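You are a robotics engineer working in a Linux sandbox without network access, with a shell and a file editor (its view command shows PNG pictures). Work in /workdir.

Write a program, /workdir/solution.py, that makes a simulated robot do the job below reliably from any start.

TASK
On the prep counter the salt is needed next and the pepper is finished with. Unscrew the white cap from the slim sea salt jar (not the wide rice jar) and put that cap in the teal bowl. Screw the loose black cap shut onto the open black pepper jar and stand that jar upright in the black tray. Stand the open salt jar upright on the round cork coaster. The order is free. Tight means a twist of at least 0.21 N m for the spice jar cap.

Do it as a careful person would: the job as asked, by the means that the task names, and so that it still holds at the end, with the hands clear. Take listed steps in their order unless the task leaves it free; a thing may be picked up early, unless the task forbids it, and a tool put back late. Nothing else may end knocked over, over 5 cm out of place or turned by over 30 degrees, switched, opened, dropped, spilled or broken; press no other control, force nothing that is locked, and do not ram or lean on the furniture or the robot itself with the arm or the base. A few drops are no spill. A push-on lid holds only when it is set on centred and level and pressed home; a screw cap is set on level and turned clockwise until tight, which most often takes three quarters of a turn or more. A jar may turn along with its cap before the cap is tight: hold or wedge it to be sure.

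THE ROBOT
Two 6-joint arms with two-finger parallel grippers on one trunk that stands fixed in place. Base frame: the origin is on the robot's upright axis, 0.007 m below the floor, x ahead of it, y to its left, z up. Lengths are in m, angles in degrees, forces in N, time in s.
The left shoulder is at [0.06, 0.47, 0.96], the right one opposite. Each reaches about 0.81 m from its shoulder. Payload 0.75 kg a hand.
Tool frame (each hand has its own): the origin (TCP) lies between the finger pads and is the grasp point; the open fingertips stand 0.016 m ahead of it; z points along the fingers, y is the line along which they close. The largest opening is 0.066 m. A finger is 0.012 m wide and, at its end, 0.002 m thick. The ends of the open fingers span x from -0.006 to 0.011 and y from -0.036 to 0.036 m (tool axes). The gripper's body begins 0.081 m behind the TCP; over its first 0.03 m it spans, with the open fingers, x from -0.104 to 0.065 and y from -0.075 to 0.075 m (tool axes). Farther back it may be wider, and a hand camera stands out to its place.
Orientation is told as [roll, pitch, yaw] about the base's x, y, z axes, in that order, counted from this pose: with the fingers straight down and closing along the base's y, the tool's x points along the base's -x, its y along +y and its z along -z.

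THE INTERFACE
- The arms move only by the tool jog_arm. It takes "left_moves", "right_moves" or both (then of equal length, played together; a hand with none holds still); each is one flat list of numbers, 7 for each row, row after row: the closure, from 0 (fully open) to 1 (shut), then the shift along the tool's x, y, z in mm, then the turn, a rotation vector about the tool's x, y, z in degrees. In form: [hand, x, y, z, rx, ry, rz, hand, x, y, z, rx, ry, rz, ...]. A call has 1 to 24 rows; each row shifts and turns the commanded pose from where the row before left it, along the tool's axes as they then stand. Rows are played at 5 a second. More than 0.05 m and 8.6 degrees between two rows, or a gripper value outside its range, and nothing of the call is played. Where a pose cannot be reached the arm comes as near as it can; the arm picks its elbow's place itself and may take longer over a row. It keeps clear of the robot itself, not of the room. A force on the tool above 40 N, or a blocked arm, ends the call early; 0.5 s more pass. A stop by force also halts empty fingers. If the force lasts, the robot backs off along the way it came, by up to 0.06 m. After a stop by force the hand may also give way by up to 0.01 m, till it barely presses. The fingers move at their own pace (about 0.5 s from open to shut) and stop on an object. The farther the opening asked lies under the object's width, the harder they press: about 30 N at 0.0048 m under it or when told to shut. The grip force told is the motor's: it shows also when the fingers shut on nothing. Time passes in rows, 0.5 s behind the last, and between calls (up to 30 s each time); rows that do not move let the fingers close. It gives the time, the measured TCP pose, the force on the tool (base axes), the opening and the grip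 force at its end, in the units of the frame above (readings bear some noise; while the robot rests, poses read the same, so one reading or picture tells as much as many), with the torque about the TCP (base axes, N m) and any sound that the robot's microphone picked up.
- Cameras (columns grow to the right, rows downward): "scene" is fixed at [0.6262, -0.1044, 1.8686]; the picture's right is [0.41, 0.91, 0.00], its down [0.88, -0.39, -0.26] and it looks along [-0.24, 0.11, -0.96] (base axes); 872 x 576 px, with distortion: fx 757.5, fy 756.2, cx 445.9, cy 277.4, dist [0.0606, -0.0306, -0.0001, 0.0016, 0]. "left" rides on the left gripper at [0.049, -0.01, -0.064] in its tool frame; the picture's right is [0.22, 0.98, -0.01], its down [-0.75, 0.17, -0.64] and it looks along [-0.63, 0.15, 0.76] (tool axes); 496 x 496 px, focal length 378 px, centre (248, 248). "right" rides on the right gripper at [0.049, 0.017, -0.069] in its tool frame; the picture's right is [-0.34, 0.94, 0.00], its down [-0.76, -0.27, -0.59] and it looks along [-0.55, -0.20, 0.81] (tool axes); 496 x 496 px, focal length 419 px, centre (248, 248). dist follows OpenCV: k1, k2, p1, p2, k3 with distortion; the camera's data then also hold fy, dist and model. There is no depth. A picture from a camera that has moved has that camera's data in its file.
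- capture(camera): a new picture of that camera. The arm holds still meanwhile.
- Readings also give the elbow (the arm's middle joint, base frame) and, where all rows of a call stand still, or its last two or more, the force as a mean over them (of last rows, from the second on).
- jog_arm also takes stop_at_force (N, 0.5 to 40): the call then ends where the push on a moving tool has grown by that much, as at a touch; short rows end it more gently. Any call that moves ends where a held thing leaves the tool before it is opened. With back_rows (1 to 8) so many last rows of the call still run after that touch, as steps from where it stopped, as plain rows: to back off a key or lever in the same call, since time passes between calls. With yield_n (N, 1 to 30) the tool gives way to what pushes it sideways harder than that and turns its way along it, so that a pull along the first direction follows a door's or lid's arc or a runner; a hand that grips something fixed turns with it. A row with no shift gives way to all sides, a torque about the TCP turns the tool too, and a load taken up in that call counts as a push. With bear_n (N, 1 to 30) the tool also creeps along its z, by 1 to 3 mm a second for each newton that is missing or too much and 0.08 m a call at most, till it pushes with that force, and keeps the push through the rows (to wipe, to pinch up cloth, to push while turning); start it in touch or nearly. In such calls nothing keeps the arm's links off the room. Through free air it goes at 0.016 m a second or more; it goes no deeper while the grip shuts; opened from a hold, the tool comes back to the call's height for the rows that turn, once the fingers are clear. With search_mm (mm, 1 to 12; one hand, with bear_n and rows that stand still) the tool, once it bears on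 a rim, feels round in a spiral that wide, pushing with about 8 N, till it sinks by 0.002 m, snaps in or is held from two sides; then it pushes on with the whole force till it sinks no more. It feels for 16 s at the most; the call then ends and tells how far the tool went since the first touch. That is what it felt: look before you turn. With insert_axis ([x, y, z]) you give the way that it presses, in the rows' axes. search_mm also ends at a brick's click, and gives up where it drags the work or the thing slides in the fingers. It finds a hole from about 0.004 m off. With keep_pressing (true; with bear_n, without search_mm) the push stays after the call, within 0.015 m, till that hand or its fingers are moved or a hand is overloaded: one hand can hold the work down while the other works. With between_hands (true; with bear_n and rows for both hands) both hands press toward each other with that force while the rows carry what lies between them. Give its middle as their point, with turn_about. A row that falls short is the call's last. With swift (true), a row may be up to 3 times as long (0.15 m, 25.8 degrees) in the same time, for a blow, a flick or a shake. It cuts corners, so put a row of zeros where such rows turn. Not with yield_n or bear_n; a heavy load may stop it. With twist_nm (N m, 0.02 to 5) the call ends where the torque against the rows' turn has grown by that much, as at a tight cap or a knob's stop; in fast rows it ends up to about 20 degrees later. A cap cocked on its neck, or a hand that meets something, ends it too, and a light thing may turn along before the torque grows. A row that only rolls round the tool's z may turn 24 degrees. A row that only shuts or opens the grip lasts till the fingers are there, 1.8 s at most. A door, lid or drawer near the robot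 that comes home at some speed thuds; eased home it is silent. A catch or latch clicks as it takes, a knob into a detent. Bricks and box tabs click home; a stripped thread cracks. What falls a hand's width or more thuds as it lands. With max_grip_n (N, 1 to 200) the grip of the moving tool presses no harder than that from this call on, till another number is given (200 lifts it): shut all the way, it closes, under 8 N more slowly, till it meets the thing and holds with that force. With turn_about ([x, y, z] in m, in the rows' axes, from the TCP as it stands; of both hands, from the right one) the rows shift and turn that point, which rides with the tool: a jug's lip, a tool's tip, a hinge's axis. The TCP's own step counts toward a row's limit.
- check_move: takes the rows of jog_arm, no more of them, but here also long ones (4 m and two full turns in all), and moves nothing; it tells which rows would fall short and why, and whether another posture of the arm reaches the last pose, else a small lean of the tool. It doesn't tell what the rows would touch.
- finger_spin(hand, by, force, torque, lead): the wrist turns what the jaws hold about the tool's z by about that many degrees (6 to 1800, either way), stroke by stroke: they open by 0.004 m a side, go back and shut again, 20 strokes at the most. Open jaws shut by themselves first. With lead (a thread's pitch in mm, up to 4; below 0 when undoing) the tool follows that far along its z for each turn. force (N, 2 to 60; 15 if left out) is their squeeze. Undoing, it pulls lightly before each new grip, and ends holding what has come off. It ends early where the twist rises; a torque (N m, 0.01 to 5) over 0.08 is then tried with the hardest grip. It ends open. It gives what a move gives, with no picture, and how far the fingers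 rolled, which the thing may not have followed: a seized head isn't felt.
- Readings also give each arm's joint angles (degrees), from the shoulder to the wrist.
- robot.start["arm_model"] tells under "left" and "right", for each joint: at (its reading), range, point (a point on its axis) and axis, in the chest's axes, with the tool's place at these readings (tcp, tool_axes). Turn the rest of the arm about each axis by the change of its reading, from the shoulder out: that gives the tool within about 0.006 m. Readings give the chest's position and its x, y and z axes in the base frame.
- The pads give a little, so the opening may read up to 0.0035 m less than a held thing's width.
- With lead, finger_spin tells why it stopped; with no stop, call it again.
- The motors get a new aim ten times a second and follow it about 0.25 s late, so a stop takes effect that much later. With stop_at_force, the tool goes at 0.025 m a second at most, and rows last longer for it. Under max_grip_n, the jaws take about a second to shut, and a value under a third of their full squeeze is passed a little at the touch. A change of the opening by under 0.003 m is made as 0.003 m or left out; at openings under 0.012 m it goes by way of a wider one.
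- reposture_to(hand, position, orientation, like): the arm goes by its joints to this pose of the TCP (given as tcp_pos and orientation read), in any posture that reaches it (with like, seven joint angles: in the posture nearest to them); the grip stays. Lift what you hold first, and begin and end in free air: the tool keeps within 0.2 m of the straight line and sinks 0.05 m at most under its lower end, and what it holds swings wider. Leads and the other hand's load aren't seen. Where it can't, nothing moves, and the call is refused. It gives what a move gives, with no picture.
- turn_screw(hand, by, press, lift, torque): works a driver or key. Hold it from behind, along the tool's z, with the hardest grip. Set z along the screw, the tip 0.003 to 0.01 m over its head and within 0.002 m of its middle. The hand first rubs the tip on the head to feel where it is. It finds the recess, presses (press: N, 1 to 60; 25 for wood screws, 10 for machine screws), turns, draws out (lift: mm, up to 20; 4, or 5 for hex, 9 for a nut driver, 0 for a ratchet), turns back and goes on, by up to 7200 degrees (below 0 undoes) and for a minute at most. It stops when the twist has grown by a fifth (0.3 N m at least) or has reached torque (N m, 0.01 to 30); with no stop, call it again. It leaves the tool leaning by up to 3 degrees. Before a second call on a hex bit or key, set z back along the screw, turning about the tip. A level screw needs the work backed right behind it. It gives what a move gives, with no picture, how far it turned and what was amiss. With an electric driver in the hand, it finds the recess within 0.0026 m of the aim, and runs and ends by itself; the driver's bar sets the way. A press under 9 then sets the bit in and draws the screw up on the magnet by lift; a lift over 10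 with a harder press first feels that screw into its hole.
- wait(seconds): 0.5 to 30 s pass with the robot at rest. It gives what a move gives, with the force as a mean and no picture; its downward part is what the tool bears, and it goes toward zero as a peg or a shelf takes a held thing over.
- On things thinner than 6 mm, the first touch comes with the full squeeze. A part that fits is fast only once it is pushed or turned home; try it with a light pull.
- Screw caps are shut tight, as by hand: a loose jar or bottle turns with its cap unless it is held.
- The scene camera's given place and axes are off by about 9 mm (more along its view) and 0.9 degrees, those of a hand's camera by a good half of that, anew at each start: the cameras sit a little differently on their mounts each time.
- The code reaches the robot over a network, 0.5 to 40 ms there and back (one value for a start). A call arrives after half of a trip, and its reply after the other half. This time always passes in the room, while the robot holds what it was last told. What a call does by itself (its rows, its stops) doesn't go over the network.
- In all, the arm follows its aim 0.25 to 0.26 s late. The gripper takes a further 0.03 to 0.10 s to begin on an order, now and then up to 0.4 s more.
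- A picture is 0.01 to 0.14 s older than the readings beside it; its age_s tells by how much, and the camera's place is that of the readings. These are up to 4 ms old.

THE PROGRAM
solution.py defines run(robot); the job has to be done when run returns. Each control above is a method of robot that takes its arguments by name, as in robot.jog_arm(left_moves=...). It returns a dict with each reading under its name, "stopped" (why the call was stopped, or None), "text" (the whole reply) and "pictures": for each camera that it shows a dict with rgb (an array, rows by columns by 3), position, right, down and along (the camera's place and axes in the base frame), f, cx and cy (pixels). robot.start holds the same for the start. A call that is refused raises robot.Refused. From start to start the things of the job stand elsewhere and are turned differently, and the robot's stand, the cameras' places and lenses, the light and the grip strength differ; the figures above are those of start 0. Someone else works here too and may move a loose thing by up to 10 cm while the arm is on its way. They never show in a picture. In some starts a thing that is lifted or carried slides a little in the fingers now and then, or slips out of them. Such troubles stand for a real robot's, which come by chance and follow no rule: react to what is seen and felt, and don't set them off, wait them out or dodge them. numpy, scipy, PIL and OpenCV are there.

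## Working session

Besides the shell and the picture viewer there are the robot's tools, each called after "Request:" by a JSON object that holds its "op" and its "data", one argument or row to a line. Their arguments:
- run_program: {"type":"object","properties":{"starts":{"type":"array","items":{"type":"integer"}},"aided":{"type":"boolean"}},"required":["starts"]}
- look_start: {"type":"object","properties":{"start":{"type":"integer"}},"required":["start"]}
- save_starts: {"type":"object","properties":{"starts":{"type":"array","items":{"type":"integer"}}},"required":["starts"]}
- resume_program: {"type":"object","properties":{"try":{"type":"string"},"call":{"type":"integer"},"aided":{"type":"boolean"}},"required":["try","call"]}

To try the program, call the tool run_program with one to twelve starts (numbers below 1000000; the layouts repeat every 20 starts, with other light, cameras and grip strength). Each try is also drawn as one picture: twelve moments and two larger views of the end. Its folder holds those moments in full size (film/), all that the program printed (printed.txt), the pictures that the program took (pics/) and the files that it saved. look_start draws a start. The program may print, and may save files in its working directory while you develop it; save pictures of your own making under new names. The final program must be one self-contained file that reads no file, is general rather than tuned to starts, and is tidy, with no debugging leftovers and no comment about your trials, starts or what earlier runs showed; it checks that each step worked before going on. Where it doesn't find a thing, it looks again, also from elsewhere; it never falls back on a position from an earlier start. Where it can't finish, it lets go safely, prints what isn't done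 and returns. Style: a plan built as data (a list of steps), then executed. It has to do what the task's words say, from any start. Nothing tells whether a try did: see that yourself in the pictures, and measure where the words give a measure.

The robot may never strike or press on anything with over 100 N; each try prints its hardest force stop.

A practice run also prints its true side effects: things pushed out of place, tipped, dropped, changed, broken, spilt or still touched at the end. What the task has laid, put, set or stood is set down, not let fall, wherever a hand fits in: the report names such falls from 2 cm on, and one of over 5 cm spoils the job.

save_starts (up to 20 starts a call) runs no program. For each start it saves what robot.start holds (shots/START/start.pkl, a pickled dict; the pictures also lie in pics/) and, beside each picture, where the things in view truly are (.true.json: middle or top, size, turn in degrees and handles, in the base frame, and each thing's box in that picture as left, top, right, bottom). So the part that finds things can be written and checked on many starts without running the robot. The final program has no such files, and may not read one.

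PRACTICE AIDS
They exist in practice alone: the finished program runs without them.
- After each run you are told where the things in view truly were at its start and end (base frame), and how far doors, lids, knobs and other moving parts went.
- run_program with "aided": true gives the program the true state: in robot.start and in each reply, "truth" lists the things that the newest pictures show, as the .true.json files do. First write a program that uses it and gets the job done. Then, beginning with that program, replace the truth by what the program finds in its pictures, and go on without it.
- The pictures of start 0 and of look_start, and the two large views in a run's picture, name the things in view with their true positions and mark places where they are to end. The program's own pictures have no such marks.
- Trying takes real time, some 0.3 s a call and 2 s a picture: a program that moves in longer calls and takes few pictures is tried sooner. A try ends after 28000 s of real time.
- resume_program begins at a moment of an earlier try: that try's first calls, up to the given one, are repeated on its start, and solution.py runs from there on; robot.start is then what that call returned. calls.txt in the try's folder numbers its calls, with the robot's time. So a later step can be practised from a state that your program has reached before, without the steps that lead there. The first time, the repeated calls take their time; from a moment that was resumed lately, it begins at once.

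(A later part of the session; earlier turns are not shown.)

View /workdir/view/sc2.png

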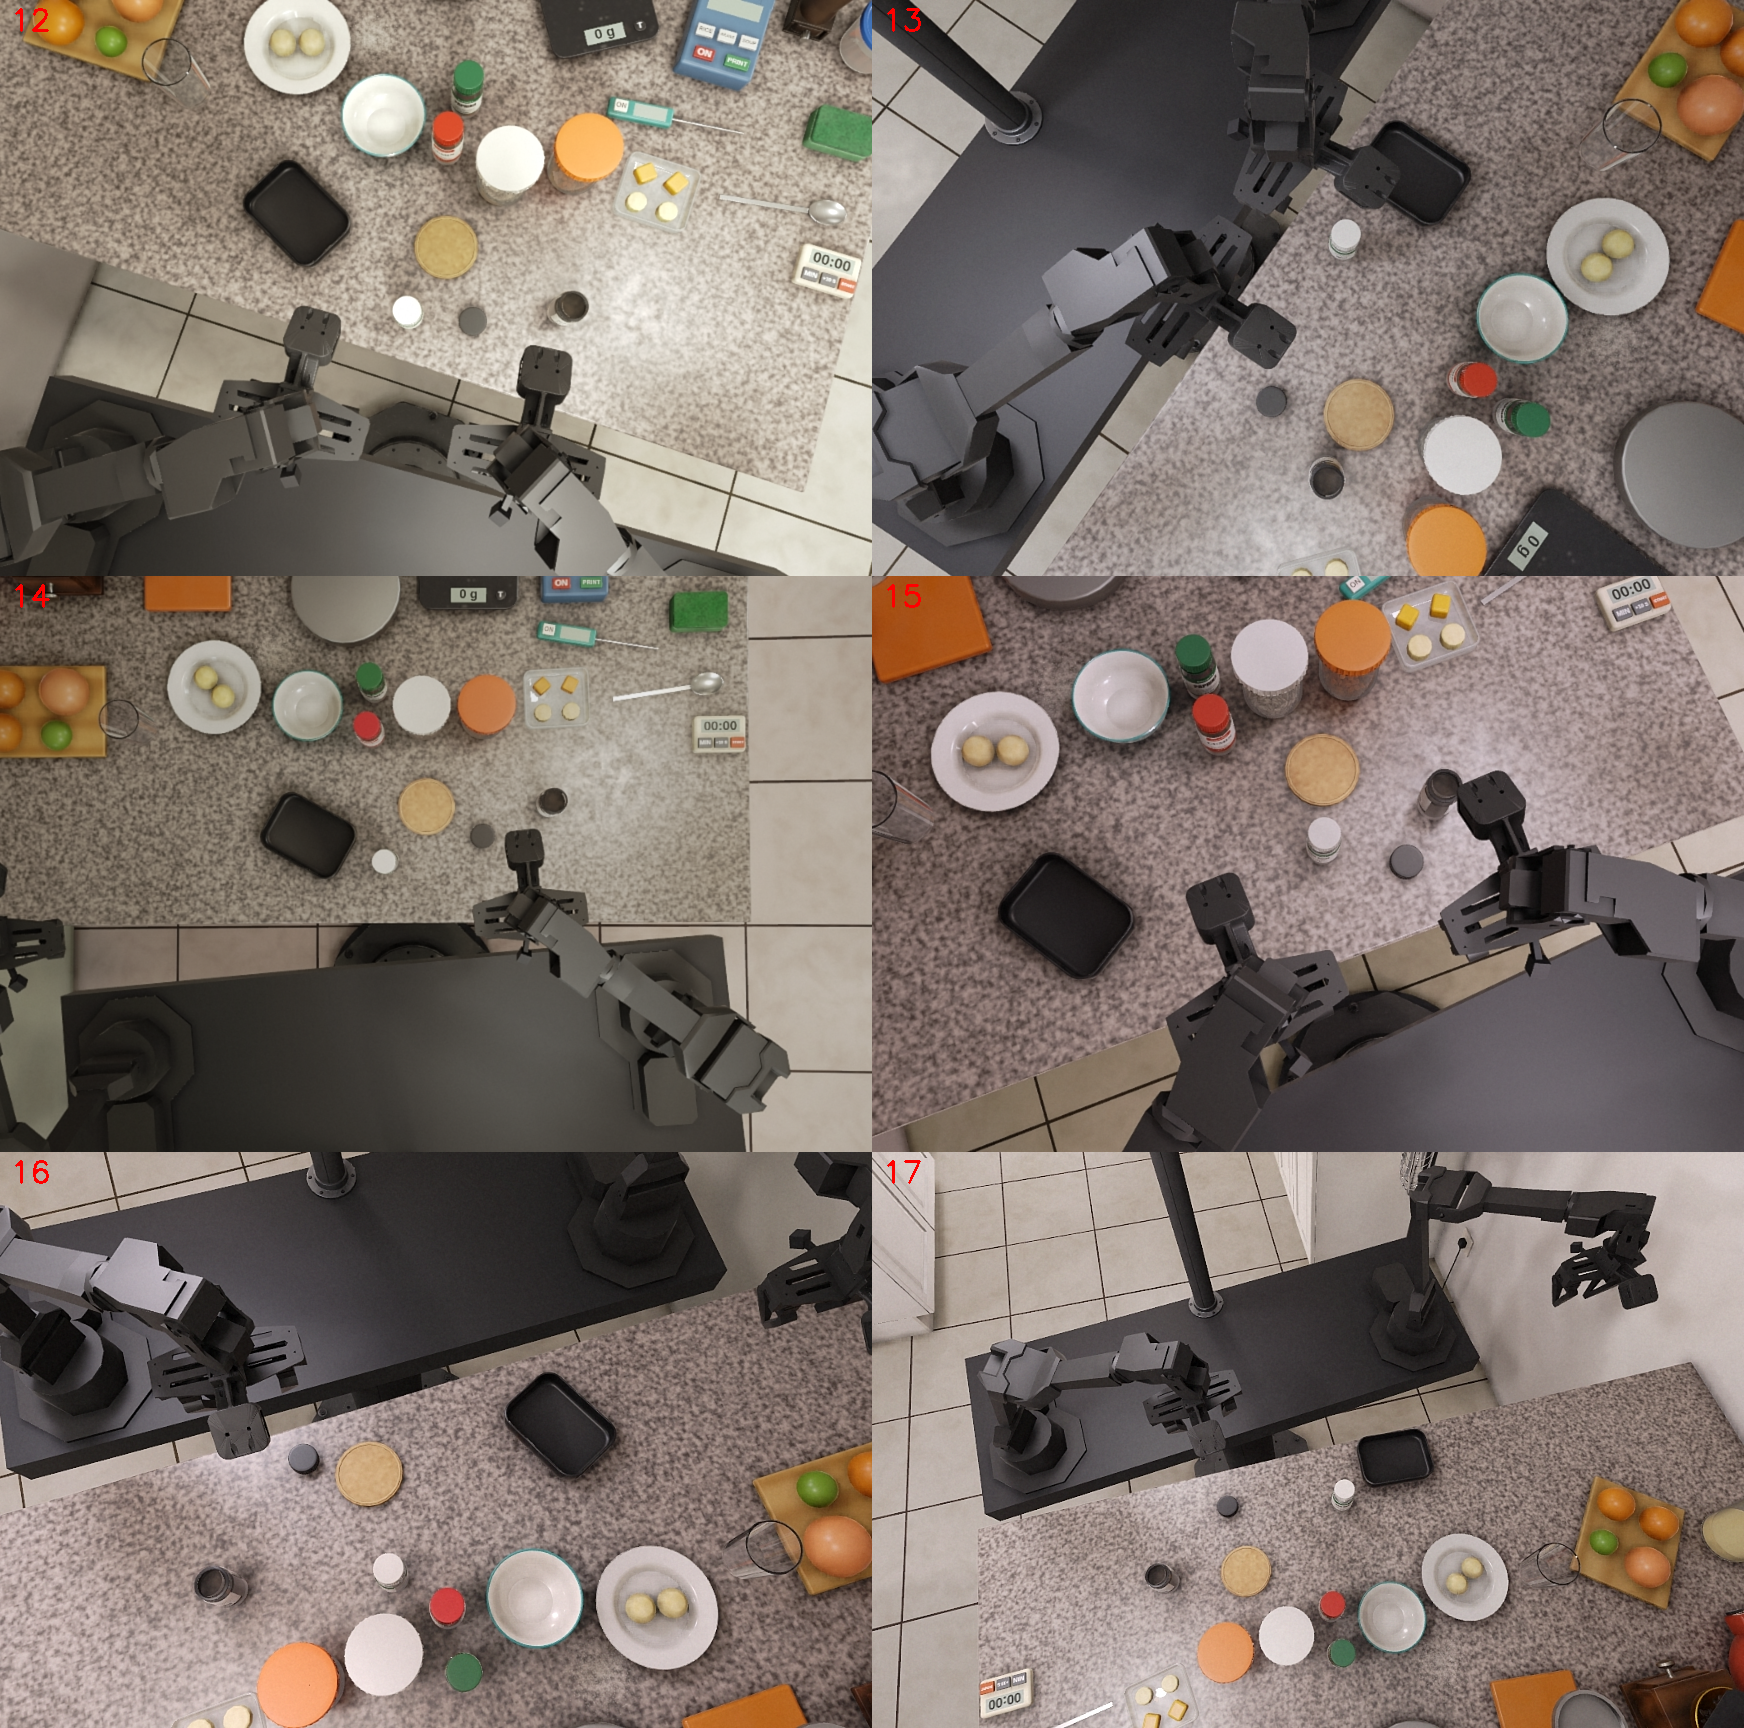

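```bash
cd /workdir; python3 -c "
import pickle,cv2,numpy as np
ims=[]
for i in range(8):
    s=pickle.load(open(f'shots/{i}/start.pkl','rb'))
    for c in ['right','left']:
        im=np.ascontiguousarray(s['pictures'][c]['rgb'][:,:,::-1])
        cv2.putText(im,str(i)+c,(10,30),0,1,(0,0,255),2)
        ims.append(im)
cv2.imwrite(f'view/h0.png',np.vstack([np.hstack(ims[j:j+4]) for j in range(0,len(ims),4)]))
from scipy.spatial.transform import Rotation as R
np.set_printoptions(precision=3,suppress=True,linewidth=200)
for i in range(20):
    s=pickle.load(open(f'shots/{i}/start.pkl','rb'))
    for c in ['right','left']:
        Rt=R.from_euler('xyz',s[c+'_orientation'],degrees=True).as_matrix()@np.diag([-1,1,-1])
        p=s['pictures'][c]
        print(i,c,s[c+'_orientation'],Rt.T@(p['position']-s[c+'_tcp_pos']),Rt.T@p['along'],Rt.T@p['right'],s[c+'_joint angles'])
"
```

```text
0 right [-0.7, 0.4, 0.1] [ 0.048  0.016 -0.069] [-0.554 -0.197  0.809] [-0.336  0.942 -0.001] [59.9, 15.9, 0.0, 51.9, 0.0, 113.0, 59.8]
0 left [0.4, 0.5, 0.0] [ 0.048 -0.011 -0.063] [-0.628  0.147  0.764] [ 0.221  0.975 -0.006] [49.5, 5.3, 0.0, 66.5, 0.2, 108.9, 49.5]
1 right [-0.4, 0.3, 0.0] [ 0.053  0.018 -0.069] [-0.626 -0.163  0.762] [-0.219  0.975  0.029] [49.1, 1.3, 0.0, 72.2, 0.0, 107.1, 49.1]
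1 left [-0.1, 0.6, -0.1] [ 0.047 -0.01  -0.065] [-0.541  0.163  0.825] [ 0.19   0.979 -0.068] [-0.2, -19.2, 0.0, 91.0, 0.1, 108.8, -0.2]
2 right [-0.7, 0.3, 0.0] [ 0.046  0.014 -0.067] [-0.563 -0.161  0.811] [-0.2    0.978  0.055] [60.1, 17.3, 0.0, 51.0, -0.1, 112.5, 60.0]
2 left [0.7, 0.3, 0.0] [ 0.056 -0.012 -0.067] [-0.568  0.19   0.801] [ 0.256  0.966 -0.047] [59.8, 15.1, 0.0, 54.3, 0.0, 111.4, 59.8]
3 right [-0.7, 0.4, 0.1] [ 0.054  0.021 -0.068] [-0.595 -0.136  0.792] [-0.177  0.984  0.036] [59.7, 13.2, 0.0, 56.8, 0.1, 110.9, 59.6]
3 left [-1.1, 1.0, 0.0] [ 0.044 -0.014 -0.063] [-0.551  0.098  0.829] [0.276 0.959 0.07 ] [-45.9, -14.5, 0.0, 90.6, 0.0, 105.4, -45.9]
4 right [-0.6, 0.4, 0.0] [ 0.052  0.017 -0.065] [-0.523 -0.089  0.847] [-0.171  0.985 -0.003] [49.1, 0.9, 0.0, 71.7, 0.0, 108.1, 49.0]
4 left [0.6, 0.3, 0.0] [ 0.05  -0.008 -0.064] [-0.619  0.151  0.771] [0.269 0.963 0.028] [60.7, 27.4, 0.0, 32.9, 0.0, 120.5, 60.6]
5 right [-0.6, 0.2, -0.1] [ 0.046  0.013 -0.065] [-0.632 -0.171  0.756] [-0.239  0.971  0.02 ] [59.7, 11.5, 0.0, 59.9, -0.1, 109.2, 59.7]
5 left [0.7, 0.3, 0.0] [ 0.048 -0.02  -0.063] [-0.51   0.173  0.842] [ 0.265  0.964 -0.038] [59.5, 9.2, 0.0, 63.1, 0.0, 108.4, 59.5]
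6 right [-0.3, 0.3, -0.1] [ 0.046  0.006 -0.066] [-0.591 -0.199  0.782] [-0.306  0.952  0.012] [49.6, 4.9, 0.0, 68.9, 0.0, 106.7, 49.6]
6 left [0.7, 0.5, 0.0] [ 0.046 -0.007 -0.062] [-0.58   0.215  0.785] [ 0.339  0.941 -0.007] [60.3, 21.8, 0.0, 44.7, 0.1, 114.4, 60.3]
7 right [-0.6, 0.5, 0.1] [ 0.052  0.018 -0.067] [-0.538 -0.119  0.834] [-0.274  0.961 -0.04 ] [60.6, 23.4, 0.0, 42.5, 0.2, 114.9, 60.5]
7 left [0.5, 0.4, 0.0] [ 0.054 -0.015 -0.068] [-0.604  0.15   0.782] [0.311 0.949 0.058] [49.9, 8.0, 0.0, 65.4, 0.0, 107.3, 49.8]
8 right [-0.6, 0.4, 0.1] [ 0.052  0.01  -0.064] [-0.613 -0.097  0.784] [-0.231  0.971 -0.06 ] [49.5, 3.7, 0.0, 69.0, -0.1, 108.0, 49.3]
8 left [0.7, 0.4, -0.1] [ 0.051 -0.01  -0.062] [-0.613  0.147  0.777] [ 0.205  0.979 -0.024] [60.9, 30.3, 0.0, 28.5, 0.1, 121.9, 60.9]
9 right [-0.7, 0.3, 0.1] [ 0.047  0.009 -0.065] [-0.537 -0.213  0.816] [-0.229  0.968  0.102] [59.8, 11.7, 0.0, 61.5, 0.0, 107.5, 59.6]
9 left [0.7, 0.3, 0.0] [ 0.045 -0.017 -0.067] [-0.611  0.191  0.768] [0.301 0.953 0.003] [61.1, 27.8, 0.0, 36.6, 0.0, 116.4, 61.0]
10 right [-0.7, 0.4, 0.0] [ 0.049  0.012 -0.068] [-0.632 -0.169  0.756] [-0.3    0.953 -0.038] [59.8, 14.0, 0.0, 56.7, 0.0, 110.1, 59.7]
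10 left [0.7, 0.4, -0.1] [ 0.054 -0.013 -0.065] [-0.552  0.123  0.825] [0.314 0.947 0.068] [59.5, 9.2, 0.0, 63.4, 0.0, 108.2, 59.4]
11 right [-0.6, 0.3, -0.1] [ 0.044  0.016 -0.063] [-0.6   -0.111  0.792] [-0.254  0.965 -0.057] [59.7, 12.1, 0.0, 59.6, 0.0, 109.0, 59.7]
11 left [-1.1, 1.2, 0.0] [ 0.051 -0.009 -0.064] [-0.578  0.199  0.791] [ 0.289  0.957 -0.03 ] [-42.4, -14.7, 0.0, 92.1, 0.0, 104.1, -42.4]
12 right [-0.6, 0.3, 0.0] [ 0.044  0.018 -0.065] [-0.601 -0.103  0.793] [-0.274  0.958 -0.084] [60.2, 19.5, 0.0, 47.6, 0.0, 113.6, 60.2]
12 left [0.7, 0.3, -0.1] [ 0.047 -0.011 -0.065] [-0.528  0.091  0.844] [0.23  0.972 0.039] [59.5, 8.7, 0.0, 63.3, 0.0, 108.7, 59.4]
13 right [-0.6, 0.5, 0.1] [ 0.055  0.008 -0.068] [-0.612 -0.09   0.786] [-0.156  0.988 -0.009] [60.3, 22.1, 0.0, 42.2, 0.2, 116.6, 60.2]
13 left [0.6, 0.3, 0.0] [ 0.05  -0.019 -0.066] [-0.633  0.166  0.756] [0.294 0.955 0.036] [60.2, 20.3, 0.0, 44.8, 0.0, 115.6, 60.1]
14 right [-0.5, 0.4, 0.0] [ 0.051  0.019 -0.065] [-0.604 -0.207  0.769] [-0.345  0.938 -0.02 ] [48.9, -4.7, 0.0, 80.9, 0.0, 104.4, 48.8]
14 left [0.1, 0.4, 0.1] [ 0.055 -0.012 -0.066] [-0.578  0.182  0.796] [0.307 0.952 0.005] [0.1, -19.4, 0.0, 90.9, -0.1, 108.9, 0.1]
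15 right [-0.5, 0.3, 0.0] [ 0.049  0.018 -0.064] [-0.551 -0.182  0.815] [-0.33   0.944 -0.012] [59.5, 8.7, 0.0, 64.9, 0.1, 107.0, 59.5]
15 left [0.7, 0.4, 0.0] [ 0.053 -0.015 -0.064] [-0.533  0.117  0.838] [0.236 0.972 0.015] [59.7, 13.5, 0.0, 58.4, 0.0, 108.9, 59.7]
16 right [-0.6, 0.5, 0.0] [ 0.047  0.016 -0.064] [-0.525 -0.177  0.833] [-0.32   0.948  0.   ] [49.8, 8.3, 0.0, 64.2, 0.0, 108.4, 49.8]
16 left [0.0, 0.6, 0.1] [ 0.049 -0.021 -0.066] [-0.569  0.099  0.816] [ 0.159  0.987 -0.009] [0.2, -2.2, 0.0, 78.1, 0.0, 104.7, 0.2]
17 right [-0.6, 0.4, 0.0] [ 0.052  0.014 -0.067] [-0.498 -0.184  0.848] [-0.219  0.972  0.081] [60.4, 24.4, 0.0, 38.1, 0.1, 118.3, 60.4]
17 left [-1.0, 1.2, 0.1] [ 0.051 -0.008 -0.063] [-0.615  0.118  0.78 ] [0.197 0.98  0.007] [-44.1, -14.1, 0.0, 89.4, -0.2, 106.3, -44.1]
18 right [-0.4, 0.3, 0.0] [ 0.051  0.013 -0.064] [-0.61  -0.185  0.77 ] [-0.2    0.977  0.076] [48.9, -1.9, 0.0, 77.3, 0.0, 105.1, 48.8]
18 left [0.0, 0.4, -0.1] [ 0.048 -0.017 -0.068] [-0.563  0.152  0.812] [0.275 0.961 0.011] [-0.1, -19.4, 0.0, 91.0, 0.0, 108.9, -0.2]
19 right [-0.5, 0.4, 0.0] [ 0.05   0.015 -0.066] [-0.606 -0.17   0.778] [-0.291  0.956 -0.018] [49.0, -0.8, 0.0, 75.4, 0.0, 106.1, 49.0]
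19 left [0.0, 0.6, 0.0] [ 0.049 -0.015 -0.064] [-0.51   0.204  0.835] [ 0.324  0.945 -0.034] [0.1, -2.1, 0.0, 77.7, 0.0, 105.1, 0.1]
```

View /workdir/view/h0.png

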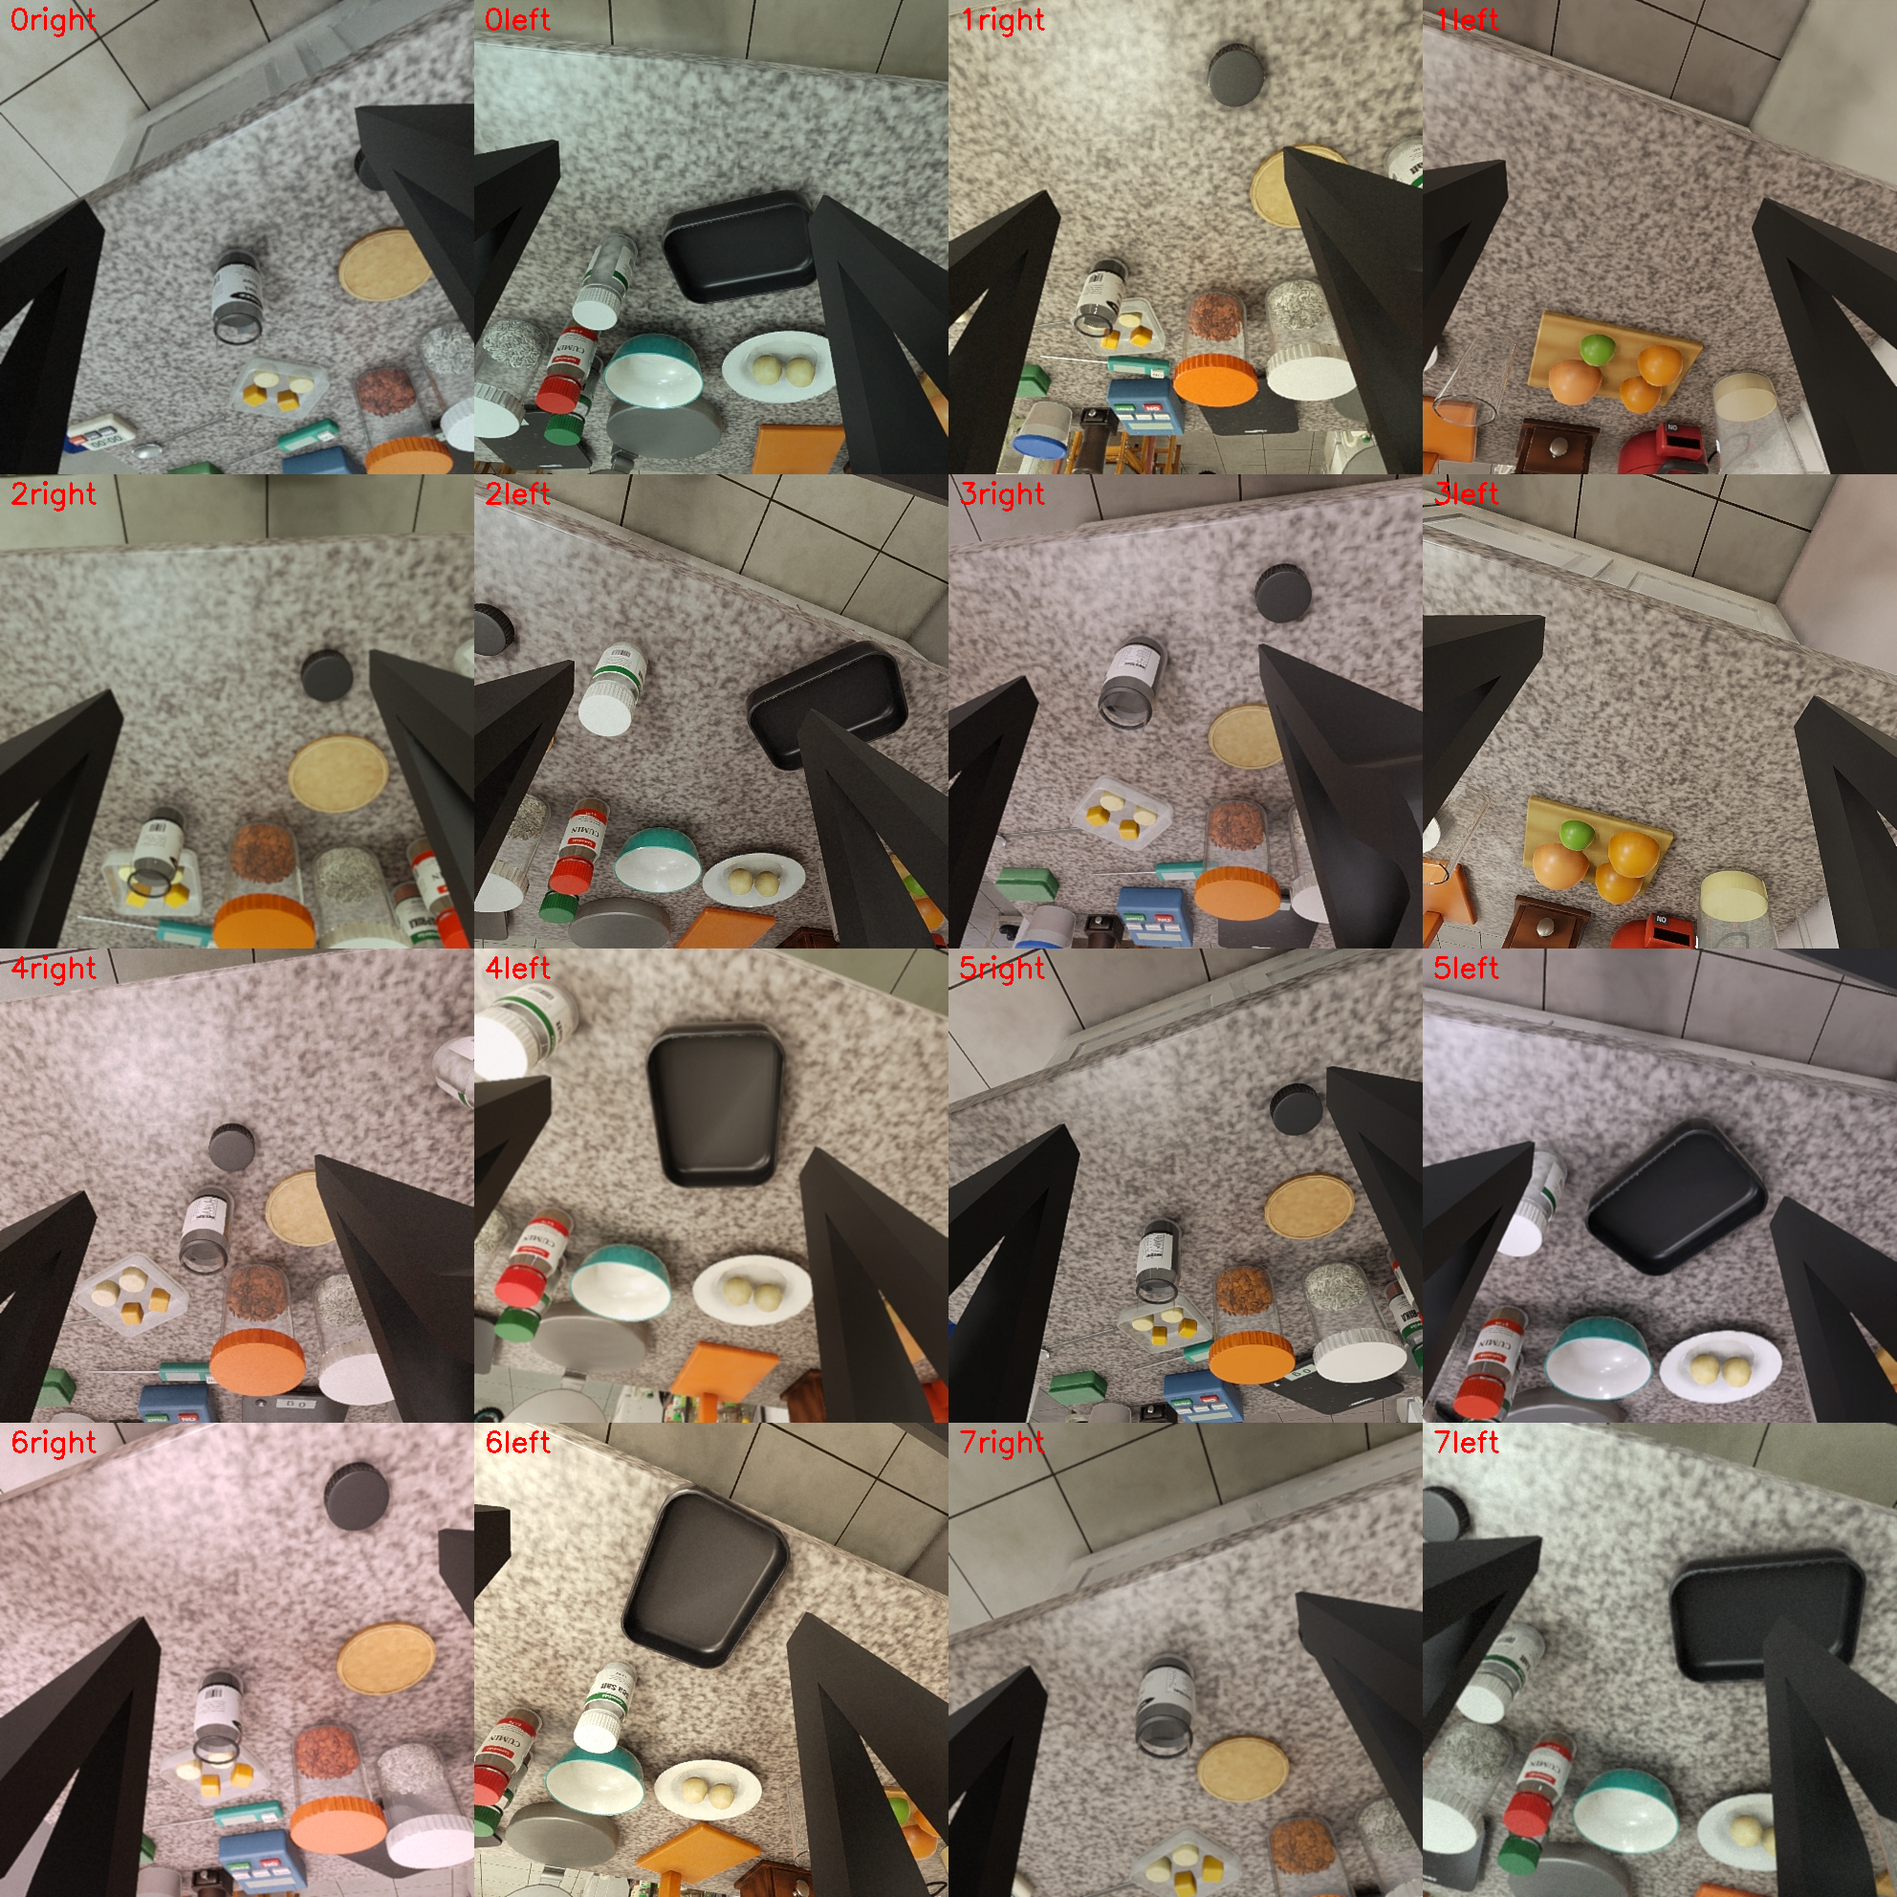

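```bash
mkdir -p /workdir/dev; cd /workdir; cat > dev/reg0.py <<'EOF'
import pickle,cv2,json,time,numpy as np
from scipy.spatial.transform import Rotation as Rot
np.set_printoptions(precision=2,suppress=True,linewidth=200)
class Cam:
    def __init__(s,p):
        s.rgb=p['rgb']; s.p=np.array(p['position'],float)
        u,_,vt=np.linalg.svd(np.c_[p['right'],p['down'],p['along']]); s.R=u@vt
        s.K=np.array([[p['f'],0,p['cx']],[0,p.get('fy',p['f']),p['cy']],[0,0,1.]]); s.d=np.array(p.get('dist',np.zeros(5)),float)
    def proj(s,P):
        c=(P-s.p)@s.R; z=np.maximum(c[...,2],1e-4); x=c[...,0]/z;y=c[...,1]/z
        k1,k2,p1,p2,k3=s.d; r=np.minimum(x*x+y*y,1.5); g=1+r*(k1+r*(k2+r*k3))
        return np.stack([s.K[0,0]*(x*g+2*p1*x*y+p2*(r+2*x*x))+s.K[0,2],s.K[1,1]*(y*g+p1*(r+2*y*y)+2*p2*x*y)+s.K[1,2]],-1)
RES=0.0015
xs=np.arange(0.25,0.8,RES);ys=np.arange(-0.6,0.6,RES)
def ortho(c,z):
    G=np.stack([*np.meshgrid(xs,ys,indexing='ij'),np.full((len(xs),len(ys)),z)],-1)
    uv=c.proj(G).astype(np.float32)
    g=np.log(cv2.cvtColor(c.rgb,cv2.COLOR_RGB2GRAY).astype(np.float32)+20)
    o=cv2.remap(g,uv[...,0],uv[...,1],cv2.INTER_LINEAR)
    return np.clip(cv2.GaussianBlur(o,(0,0),0.8)-cv2.GaussianBlur(o,(0,0),3),-.15,.15),uv
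for i in range(20):
    s=pickle.load(open(f'shots/{i}/start.pkl','rb'))
    T=json.load(open(f'shots/{i}/pics/000_scene.true.json'))['things']; z=T[0]['foot_top_z'][0]
    sc=Cam(s['pictures']['scene']); A,_=ortho(sc,z)
    # scene error at the coaster
    b=T[5]['box']; e=sc.proj(np.array(T[5]['centre']))-[(b[0]+b[2])/2,(b[1]+b[3])/2]
    e=-(sc.R[:,:2]@e)*(sc.p[2]-z)/sc.K[0,0]
    for h in ['right','left']:
        c=Cam(s['pictures'][h]); R0,p0=c.R.copy(),c.p.copy(); t0=time.time()
        for it,S in enumerate([45,6,3]):
            B,uv=ortho(c,z); P=[];U=[];W=14
            for a in range(W+S,len(xs)-W-S,14):
                for b in range(W+S,len(ys)-W-S,14):
                    u=uv[a,b]
                    if not(15<u[0]<480 and 15<u[1]<480):continue
                    t=B[a-W:a+W+1,b-W:b+W+1]
                    if t.std()<.015: continue
                    r=cv2.matchTemplate(A[a-W-S:a+W+S+1,b-W-S:b+W+S+1],t,cv2.TM_CCOEFF_NORMED)
                    _,m,_,(j,k)=cv2.minMaxLoc(r)
                    if m>.5 and 0<j<2*S and 0<k<2*S:
                        dj=(r[k,j-1]-r[k,j+1])/2/(r[k,j-1]-2*m+r[k,j+1]);dk=(r[k-1,j]-r[k+1,j])/2/(r[k-1,j]-2*m+r[k+1,j])
                        P.append([xs[a]+(k+dk-S)*RES,ys[b]+(j+dj-S)*RES,z]);U.append(u)
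            if len(P)<8: print(i,h,'few',len(P));break
            P=np.array(P);U=np.array(U,float)
            H,inl=cv2.findHomography(P[:,:2],U,cv2.RANSAC,3 if it==0 else 1.2); inl=inl.ravel()>0
            rv=Rot.from_matrix(c.R.T).as_rotvec();tv=-c.R.T@c.p
            rv,tv=cv2.solvePnPRefineLM(P[inl],U[inl],c.K,c.d,rv.reshape(3,1).copy(),tv.reshape(3,1).copy())
            c.R=Rot.from_rotvec(rv.ravel()).as_matrix().T;c.p=-c.R@tv.ravel()
        else:
            dR=c.R@R0.T; tcp=np.array(s[h+'_tcp_pos'])
            print(i,h,inl.sum(),len(P),'rms %.2f'%np.sqrt(((c.proj(P[inl])-U[inl])**2).mean()),'rot',np.degrees(Rot.from_matrix(dR).as_rotvec()),'dcam',(c.p-p0-e)*1000,'dtcp',(c.p+dR@(tcp-p0)-tcp-e)*1000,'sceneerr',e*1000,'%.1fs'%(time.time()-t0))
EOF
python3 dev/reg0.py
```

```text
0 right 171 176 rms 0.25 rot [ 0.41 -2.5  -2.28] dcam [3.8  8.77 3.49] dtcp [6.06 7.3  5.51] sceneerr [12.67 -1.53 -3.33] 0.3s
0 left 144 154 rms 0.27 rot [-2.2   2.03 -0.68] dcam [-4.62  4.21  3.01] dtcp [-6.78  1.18  0.96] sceneerr [12.67 -1.53 -3.33] 0.3s
1 right 182 186 rms 0.17 rot [-1.92 -1.2  -3.16] dcam [-5.11  6.53  2.92] dtcp [-4.85  1.35  4.74] sceneerr [-4.7  -6.57  0.75] 0.3s
1 left 153 154 rms 0.13 rot [-1.97 -1.67  2.39] dcam [-1.95  8.39 -0.41] dtcp [-0.43  8.09  0.63] sceneerr [-4.7  -6.57  0.75] 0.2s
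2 right 175 189 rms 0.27 rot [2.12 4.32 1.85] dcam [-14.38  -5.47  17.21] dtcp [-19.2   -1.5   13.46] sceneerr [-6.52 10.79  1.15] 0.3s
2 left 224 230 rms 0.18 rot [-1.54 -0.02 -0.69] dcam [-9.53  3.53  2.23] dtcp [-9.36  1.05  1.94] sceneerr [-6.52 10.79  1.15] 0.3s
3 right 146 148 rms 0.22 rot [-2.65 -1.48 -0.74] dcam [ 1.83  7.71 -3.45] dtcp [ 3.25  3.92 -0.97] sceneerr [-20.76  14.35   2.31] 0.3s
3 left 54 54 rms 0.22 rot [-0.27 -2.03 -3.23] dcam [ 16.78   1.36 -13.94] dtcp [ 19.66  -1.42 -12.44] sceneerr [-20.76  14.35   2.31] 0.1s
4 right 108 112 rms 0.33 rot [-1.81 -1.24  0.16] dcam [-7.33  5.14 10.67] dtcp [-5.9   3.27 12.4 ] sceneerr [ 5.78 -9.88 -2.86] 0.3s
4 left 127 131 rms 0.23 rot [-0.48 -0.89 -0.37] dcam [-6.1   5.89  2.75] dtcp [-5.05  5.04  3.45] sceneerr [ 5.78 -9.88 -2.86] 0.3s
5 right 211 222 rms 0.30 rot [ 1.31  0.69 -0.08] dcam [-8.43 -0.29  0.23] dtcp [-9.24  1.15 -0.62] sceneerr [-11.5    2.39   3.68] 0.3s
5 left 141 149 rms 0.31 rot [-1.18 -0.75  0.96] dcam [-10.95   1.59   4.49] dtcp [-10.48   1.1    4.7 ] sceneerr [-11.5    2.39   3.68] 0.3s
6 right 166 174 rms 0.22 rot [-1.55 -3.76  0.63] dcam [-6.78  3.22 -2.52] dtcp [-2.48  2.    0.8 ] sceneerr [10.12  9.25 -2.51] 0.2s
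6 left 149 163 rms 0.21 rot [-1.81 -0.34  4.05] dcam [ 4.11 -2.32 -7.43] dtcp [ 3.9  -1.09 -7.43] sceneerr [10.12  9.25 -2.51] 0.3s
7 right 188 195 rms 0.23 rot [-1.58  1.46  1.6 ] dcam [ 7.13 -3.21 -1.83] dtcp [ 5.93 -3.65 -2.61] sceneerr [-3.42  0.69 -0.12] 0.2s
7 left 113 128 rms 0.22 rot [-3.73  2.35  1.44] dcam [ 3.63  6.33 14.48] dtcp [ 0.43  3.1  11.45] sceneerr [-3.42  0.69 -0.12] 0.3s
8 right 146 151 rms 0.19 rot [-2.88  1.97 -5.9 ] dcam [ 5.19  5.56 -1.78] dtcp [ 1.47 -2.8  -2.76] sceneerr [-2.48  2.13  1.05] 0.3s
8 left 168 173 rms 0.23 rot [-3.77  1.8   1.13] dcam [-0.3   5.08 -8.46] dtcp [ -2.48   1.89 -10.64] sceneerr [-2.48  2.13  1.05] 0.3s
9 right 208 213 rms 0.30 rot [1.   3.13 5.04] dcam [ -2.47 -10.9    3.81] dtcp [-5.43 -5.75  1.2 ] sceneerr [ 4.62 13.44  1.78] 0.3s
9 left 108 128 rms 0.32 rot [1.77 0.38 1.64] dcam [-1.53 10.39 -1.1 ] dtcp [-2.53 13.72 -0.8 ] sceneerr [ 4.62 13.44  1.78] 0.3s
10 right 177 184 rms 0.21 rot [-2.91 -1.52  1.36] dcam [-1.69  3.45  1.03] dtcp [0.41 1.25 3.06] sceneerr [-0.47 -9.26 -0.06] 0.3s
10 left 146 149 rms 0.15 rot [-1.18  0.53  1.25] dcam [1.31 1.14 1.68] dtcp [0.41 0.95 0.91] sceneerr [-0.47 -9.26 -0.06] 0.3s
11 right 259 270 rms 0.23 rot [ 2.6  -1.23  1.99] dcam [-5.01  1.09 -2.69] dtcp [-3.15  5.52 -2.38] sceneerr [-19.02 -12.5    3.27] 0.3s
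11 left few 6
12 right 237 251 rms 0.20 rot [-0.96  1.19  2.84] dcam [ 3.89 -3.31  7.85] dtcp [ 3.44 -2.29  7.27] sceneerr [-13.18 -19.68  -1.83] 0.3s
12 left 162 169 rms 0.20 rot [ 1.07 -2.1  -1.13] dcam [2.5  3.15 3.79] dtcp [5.07 3.4  5.76] sceneerr [-13.18 -19.68  -1.83] 0.3s
13 right 158 166 rms 0.31 rot [-1.98 -4.46 -0.84] dcam [-1.95  8.39 -6.69] dtcp [ 3.01  5.3  -1.93] sceneerr [ -6.34 -32.71  -2.99] 0.3s
13 left 135 144 rms 0.27 rot [ 0.98 -1.97  1.34] dcam [-11.17  -6.3    4.63] dtcp [-9.42 -3.99  6.73] sceneerr [ -6.34 -32.71  -2.99] 0.3s
14 right 218 222 rms 0.19 rot [1.56 0.92 1.82] dcam [-9.66  1.17  7.27] dtcp [-10.14   4.58   5.96] sceneerr [ 6.09 -0.33  0.13] 0.3s
14 left 146 151 rms 0.25 rot [ 1.91 -1.14  1.65] dcam [-8.12 -0.62  4.18] dtcp [-7.23  3.13  5.73] sceneerr [ 6.09 -0.33  0.13] 0.2s
15 right 171 189 rms 0.22 rot [ 0.37 -1.36 -1.72] dcam [10.47  2.25 -6.17] dtcp [11.39  1.17 -5.13] sceneerr [9.73 0.52 1.74] 0.3s
15 left 197 204 rms 0.18 rot [ 1.04  0.62 -3.27] dcam [ 4.79  4.75 -1.74] dtcp [ 4.94  2.92 -2.04] sceneerr [9.73 0.52 1.74] 0.3s
16 right 150 158 rms 0.19 rot [-1.18 -0.12 -0.48] dcam [-7.79 -3.59 -2.05] dtcp [-7.8  -5.3  -1.58] sceneerr [-8.33  5.46  3.2 ] 0.3s
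16 left 102 103 rms 0.20 rot [ 0.31 -1.68  0.14] dcam [-9.66  4.44 -2.03] dtcp [-7.77  4.91 -0.48] sceneerr [-8.33  5.46  3.2 ] 0.1s
17 right 212 220 rms 0.18 rot [ 2.11 -0.07  3.08] dcam [-11.52   4.12   5.99] dtcp [-10.81   9.38   5.62] sceneerr [ 7.75 -9.77 -4.4 ] 0.3s
17 left few 0
18 right 178 183 rms 0.22 rot [ 0.04 -2.12  2.21] dcam [-7.7  -2.63 -3.87] dtcp [-4.89 -0.6  -1.98] sceneerr [ 1.6  11.62 -1.03] 0.3s
18 left 83 89 rms 0.23 rot [-1.78  0.3  -0.34] dcam [-1.95 -1.06  6.55] dtcp [-2.22 -3.49  5.81] sceneerr [ 1.6  11.62 -1.03] 0.2s
19 right 224 233 rms 0.27 rot [ 1.15  0.15 -2.85] dcam [ 0.79 -4.89 -1.22] dtcp [-0.19 -5.97 -1.67] sceneerr [-12.37  15.13  -0.4 ] 0.3s
19 left few 0
```

```bash
cd /workdir; cat > dev/base0.py <<'EOF'
import pickle, time
import numpy as np, cv2
from scipy.spatial.transform import Rotation as Rot
np.set_printoptions(precision=4,suppress=True,linewidth=200)
DOWN=np.diag([-1.,1,-1])
def tool_R(yaw,dip=90):
    return Rot.from_euler('yz',[dip-90,yaw],degrees=True).as_matrix()@DOWN
def pose(r,h):
    return np.array(r[h+'_tcp_pos']),Rot.from_euler('xyz',r[h+'_orientation'],degrees=True).as_matrix()@DOWN
def rows_to(p0,R0,p1,R1,g,step=0.04,ang=8):
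    rv=Rot.from_matrix(R0.T@R1).as_rotvec()
    n=max(1,int(np.ceil(max(np.linalg.norm(p1-p0)/step,np.degrees(np.linalg.norm(rv))/ang))))
    out=[]
    for i in range(n):
        R=R0@Rot.from_rotvec(rv*i/n).as_matrix()
        out+=[g,*(R.T@(p1-p0)/n*1000),*np.degrees(rv/n)]
    return [float(v) for v in out]
EOF
cat dev/base0.py - > solution.py <<'EOF'
def run(robot):
    r=robot.start
    cmd={h:pose(r,h) for h in('left','right')}
    def go(h,p,R,g=0,**k):
        p=np.array(p,float)
        r=robot.jog_arm(**{h+'_moves':rows_to(*cmd[h],p,R,g)},**k); cmd[h]=(p,R)
        q,Q=pose(r,h)
        print(h,r['t'],p,'err',(q-p)*1000,np.degrees(Rot.from_matrix(Q@R.T).as_rotvec()).round(1),r[h+'_ft_force'],r[h+'_torque'],r[h+'_joint angles'],r['stopped'],list(r['pictures']))
        return r
    for i in range(3): r=go('right',*cmd['right'])
    print(r['text'])
    r=go('right',[.36,-.15,1.15],tool_R(0))
    for i in range(3): r=go('right',*cmd['right'])
    for i in range(6): r=go('right',cmd['right'][0]+[0.002,0,0],tool_R(0))
    for i in range(6): r=go('right',cmd['right'][0]+[-0.002,0,0],tool_R(0))
    for i in range(4): r=go('right',cmd['right'][0]+[0,0,0.002],tool_R(0))
    r=go('right',[.36,-.15,1.20],tool_R(0))
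    r=go('left',[.36,-.12,1.05],tool_R(-63,15))
    print(r['text'])
    robot.capture(camera='scene');robot.capture(camera='right');robot.capture(camera='left')
    for yaw in range(-120,200,30):
        rows=rows_to(*cmd['right'],np.array([.36,-.12,1.17]),tool_R(40),0,1,200)+[0,0,0,0,0,0,-(yaw-40)]+[0,0,0,5,0,0,0]*22
        c=robot.check_move(right_moves=rows)
        print(yaw,c['text'])
    print({k:v for k,v in c.items() if k!='pictures'})
EOF
```

```text
(no output)
```

Request:
{"op": "run_program", "data": {
  "starts": [0],
  "aided": true
}}

```text
start 0: the program ran to its end; ended at 21 s after 39 calls; force stops 0; side effects: none; picture: runs/002_start0/film.png
truly, at the start (base frame, m): spice jar middle [0.51, 0.131, 0.953], turned 100.0 degrees; spice jar cap middle [0.51, 0.131, 0.995], turned 100.0 degrees; bowl middle [0.676, 0.197, 0.934], turned -68.0 degrees; spice jar middle [0.482, -0.185, 0.958], turned -142.0 degrees; takeout tray middle [0.472, 0.259, 0.922], turned 117.0 degrees; coaster middle [0.54, -0.043, 0.91], turned -91.0 degrees; spice jar cap middle [0.416, -0.029, 0.916], turned -142.0 degrees; spice jar cap middle [0.653, 0.095, 1.004], turned -83.0 degrees; spice jar middle [0.653, 0.095, 0.958], turned -83.0 degrees
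truly, at the end (base frame, m): spice jar middle [0.51, 0.131, 0.953], turned 100.0 degrees; spice jar cap middle [0.51, 0.131, 0.995], turned 100.0 degrees; bowl middle [0.676, 0.197, 0.934], turned -68.0 degrees; spice jar middle [0.482, -0.185, 0.958], turned -142.0 degrees; takeout tray middle [0.472, 0.259, 0.922], turned 117.0 degrees; coaster middle [0.54, -0.043, 0.91], turned -91.0 degrees; spice jar cap middle [0.416, -0.029, 0.916], turned -142.0 degrees; rice jar lid middle [0.693, 0.009, 1.012], turned -83.0 degrees; spice jar cap middle [0.653, 0.095, 1.004], turned -83.0 degrees; banana piece middle [0.662, -0.217, 0.919], turned -109.0 degrees; rice jar middle [0.693, 0.009, 0.962], turned -83.0 degrees; spice jar middle [0.653, 0.095, 0.958], turned -83.0 degrees; banana piece middle [0.692, -0.179, 0.919], turned -129.0 degrees; berry tray middle [0.695, -0.212, 0.919], turned -129.0 degrees; mango piece middle [0.698, -0.246, 0.92], turned -69.0 degrees; lentil jar lid middle [0.754, -0.082, 1.012], turned -59.0 degrees
 row is in reach
90 every row is in reach
120 every row is in reach
150 every row is in reach
180 every row is in reach
{'stopped': None, 'text': 'every row is in reach', 'every row is in reach': '', 'truth': [{'name': 'spice jar', 'centre': [0.51, 0.131, 0.953], 'size': [0.042, 0.042, 0.093], 'yaw': 100.0, 'tilt': 0, 'foot_top_z': [0.907, 1.0]}, {'name': 'spice jar cap', 'centre': [0.51, 0.131, 0.995], 'size': [0.039, 0.039, 0.016], 'yaw': 100.0, 'tilt': 0, 'foot_top_z': [0.987, 1.003]}, {'name': 'bowl', 'centre': [0.676, 0.197, 0.934], 'size': [0.127, 0.124, 0.055], 'yaw': -68.0, 'tilt': 0, 'foot_top_z': [0.907, 0.961]}, {'name': 'spice jar', 'centre': [0.482, -0.185, 0.958], 'size': [0.046, 0.046, 0.103], 'yaw': -142.0, 'tilt': 0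, 'foot_top_z': [0.907, 1.01]}, {'name': 'takeout tray', 'centre': [0.472, 0.259, 0.922], 'size': [0.15, 0.11, 0.03], 'yaw': 117.0, 'tilt': 0, 'foot_top_z': [0.907, 0.937]}, {'name': 'coaster', 'centre': [0.54, -0.043, 0.91], 'size': [0.099, 0.099, 0.007], 'yaw': -91.0, 'tilt': 0, 'foot_top_z': [0.907, 0.913]}, {'name': 'spice jar cap', 'centre': [0.416, -0.029, 0.916], 'size': [0.042, 0.042, 0.018], 'yaw': -142.0, 'tilt': 0, 'foot_top_z': [0.907, 0.925]}, {'name': 'rice jar lid', 'centre': [0.693, 0.009, 1.012], 'size': [0.093, 0.093, 0.016], 'yaw': -83.0, 'tilt': 0, 'foot_top_z': [1.004, 1.02]}, {'name': 'spice jar cap', 'centre': [0.653, 0.095, 1.004], 'size': [0.042, 0.042, 0.018], 'yaw': -83.0, 'tilt': 0, 'foot_top_z': [0.995, 1.013]}, {'name': 'banana piece', 'centre': [0.662, -0.217, 0.919], 'size': [0.033, 0.033, 0.017], 'yaw': -109.0, 'tilt': 0, 'foot_top_z': [0.911, 0.928]}, {'name': 'rice jar', 'centre': [0.693, 0.009, 0.962], 'size': [0.08, 0.079, 0.11], 'yaw': -83.0, 'tilt': 0, 'foot_top_z': [0.907, 1.017]}, {'name': 'spice jar', 'centre': [0.653, 0.095, 0.958], 'size': [0.046, 0.046, 0.103], 'yaw': -83.0, 'tilt': 0, 'foot_top_z': [0.907, 1.01]}, {'name': 'banana piece', 'centre': [0.692, -0.179, 0.919], 'size': [0.033, 0.033, 0.017], 'yaw': -129.0, 'tilt': 0, 'foot_top_z': [0.911, 0.928]}, {'name': 'berry tray', 'centre': [0.695, -0.212, 0.919], 'size': [0.11, 0.1, 0.025], 'yaw': -129.0, 'tilt': 0, 'foot_top_z': [0.907, 0.932]}, {'name': 'mango piece', 'centre': [0.698, -0.246, 0.92], 'size': [0.026, 0.024, 0.019], 'yaw': -69.0, 'tilt': 0, 'foot_top_z': [0.911, 0.93]}, {'name': 'lentil jar lid', 'centre': [0.754, -0.082, 1.012], 'size': [0.093, 0.093, 0.016], 'yaw': -59.0, 'tilt': 0, 'foot_top_z': [1.004, 1.02]}]}
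```

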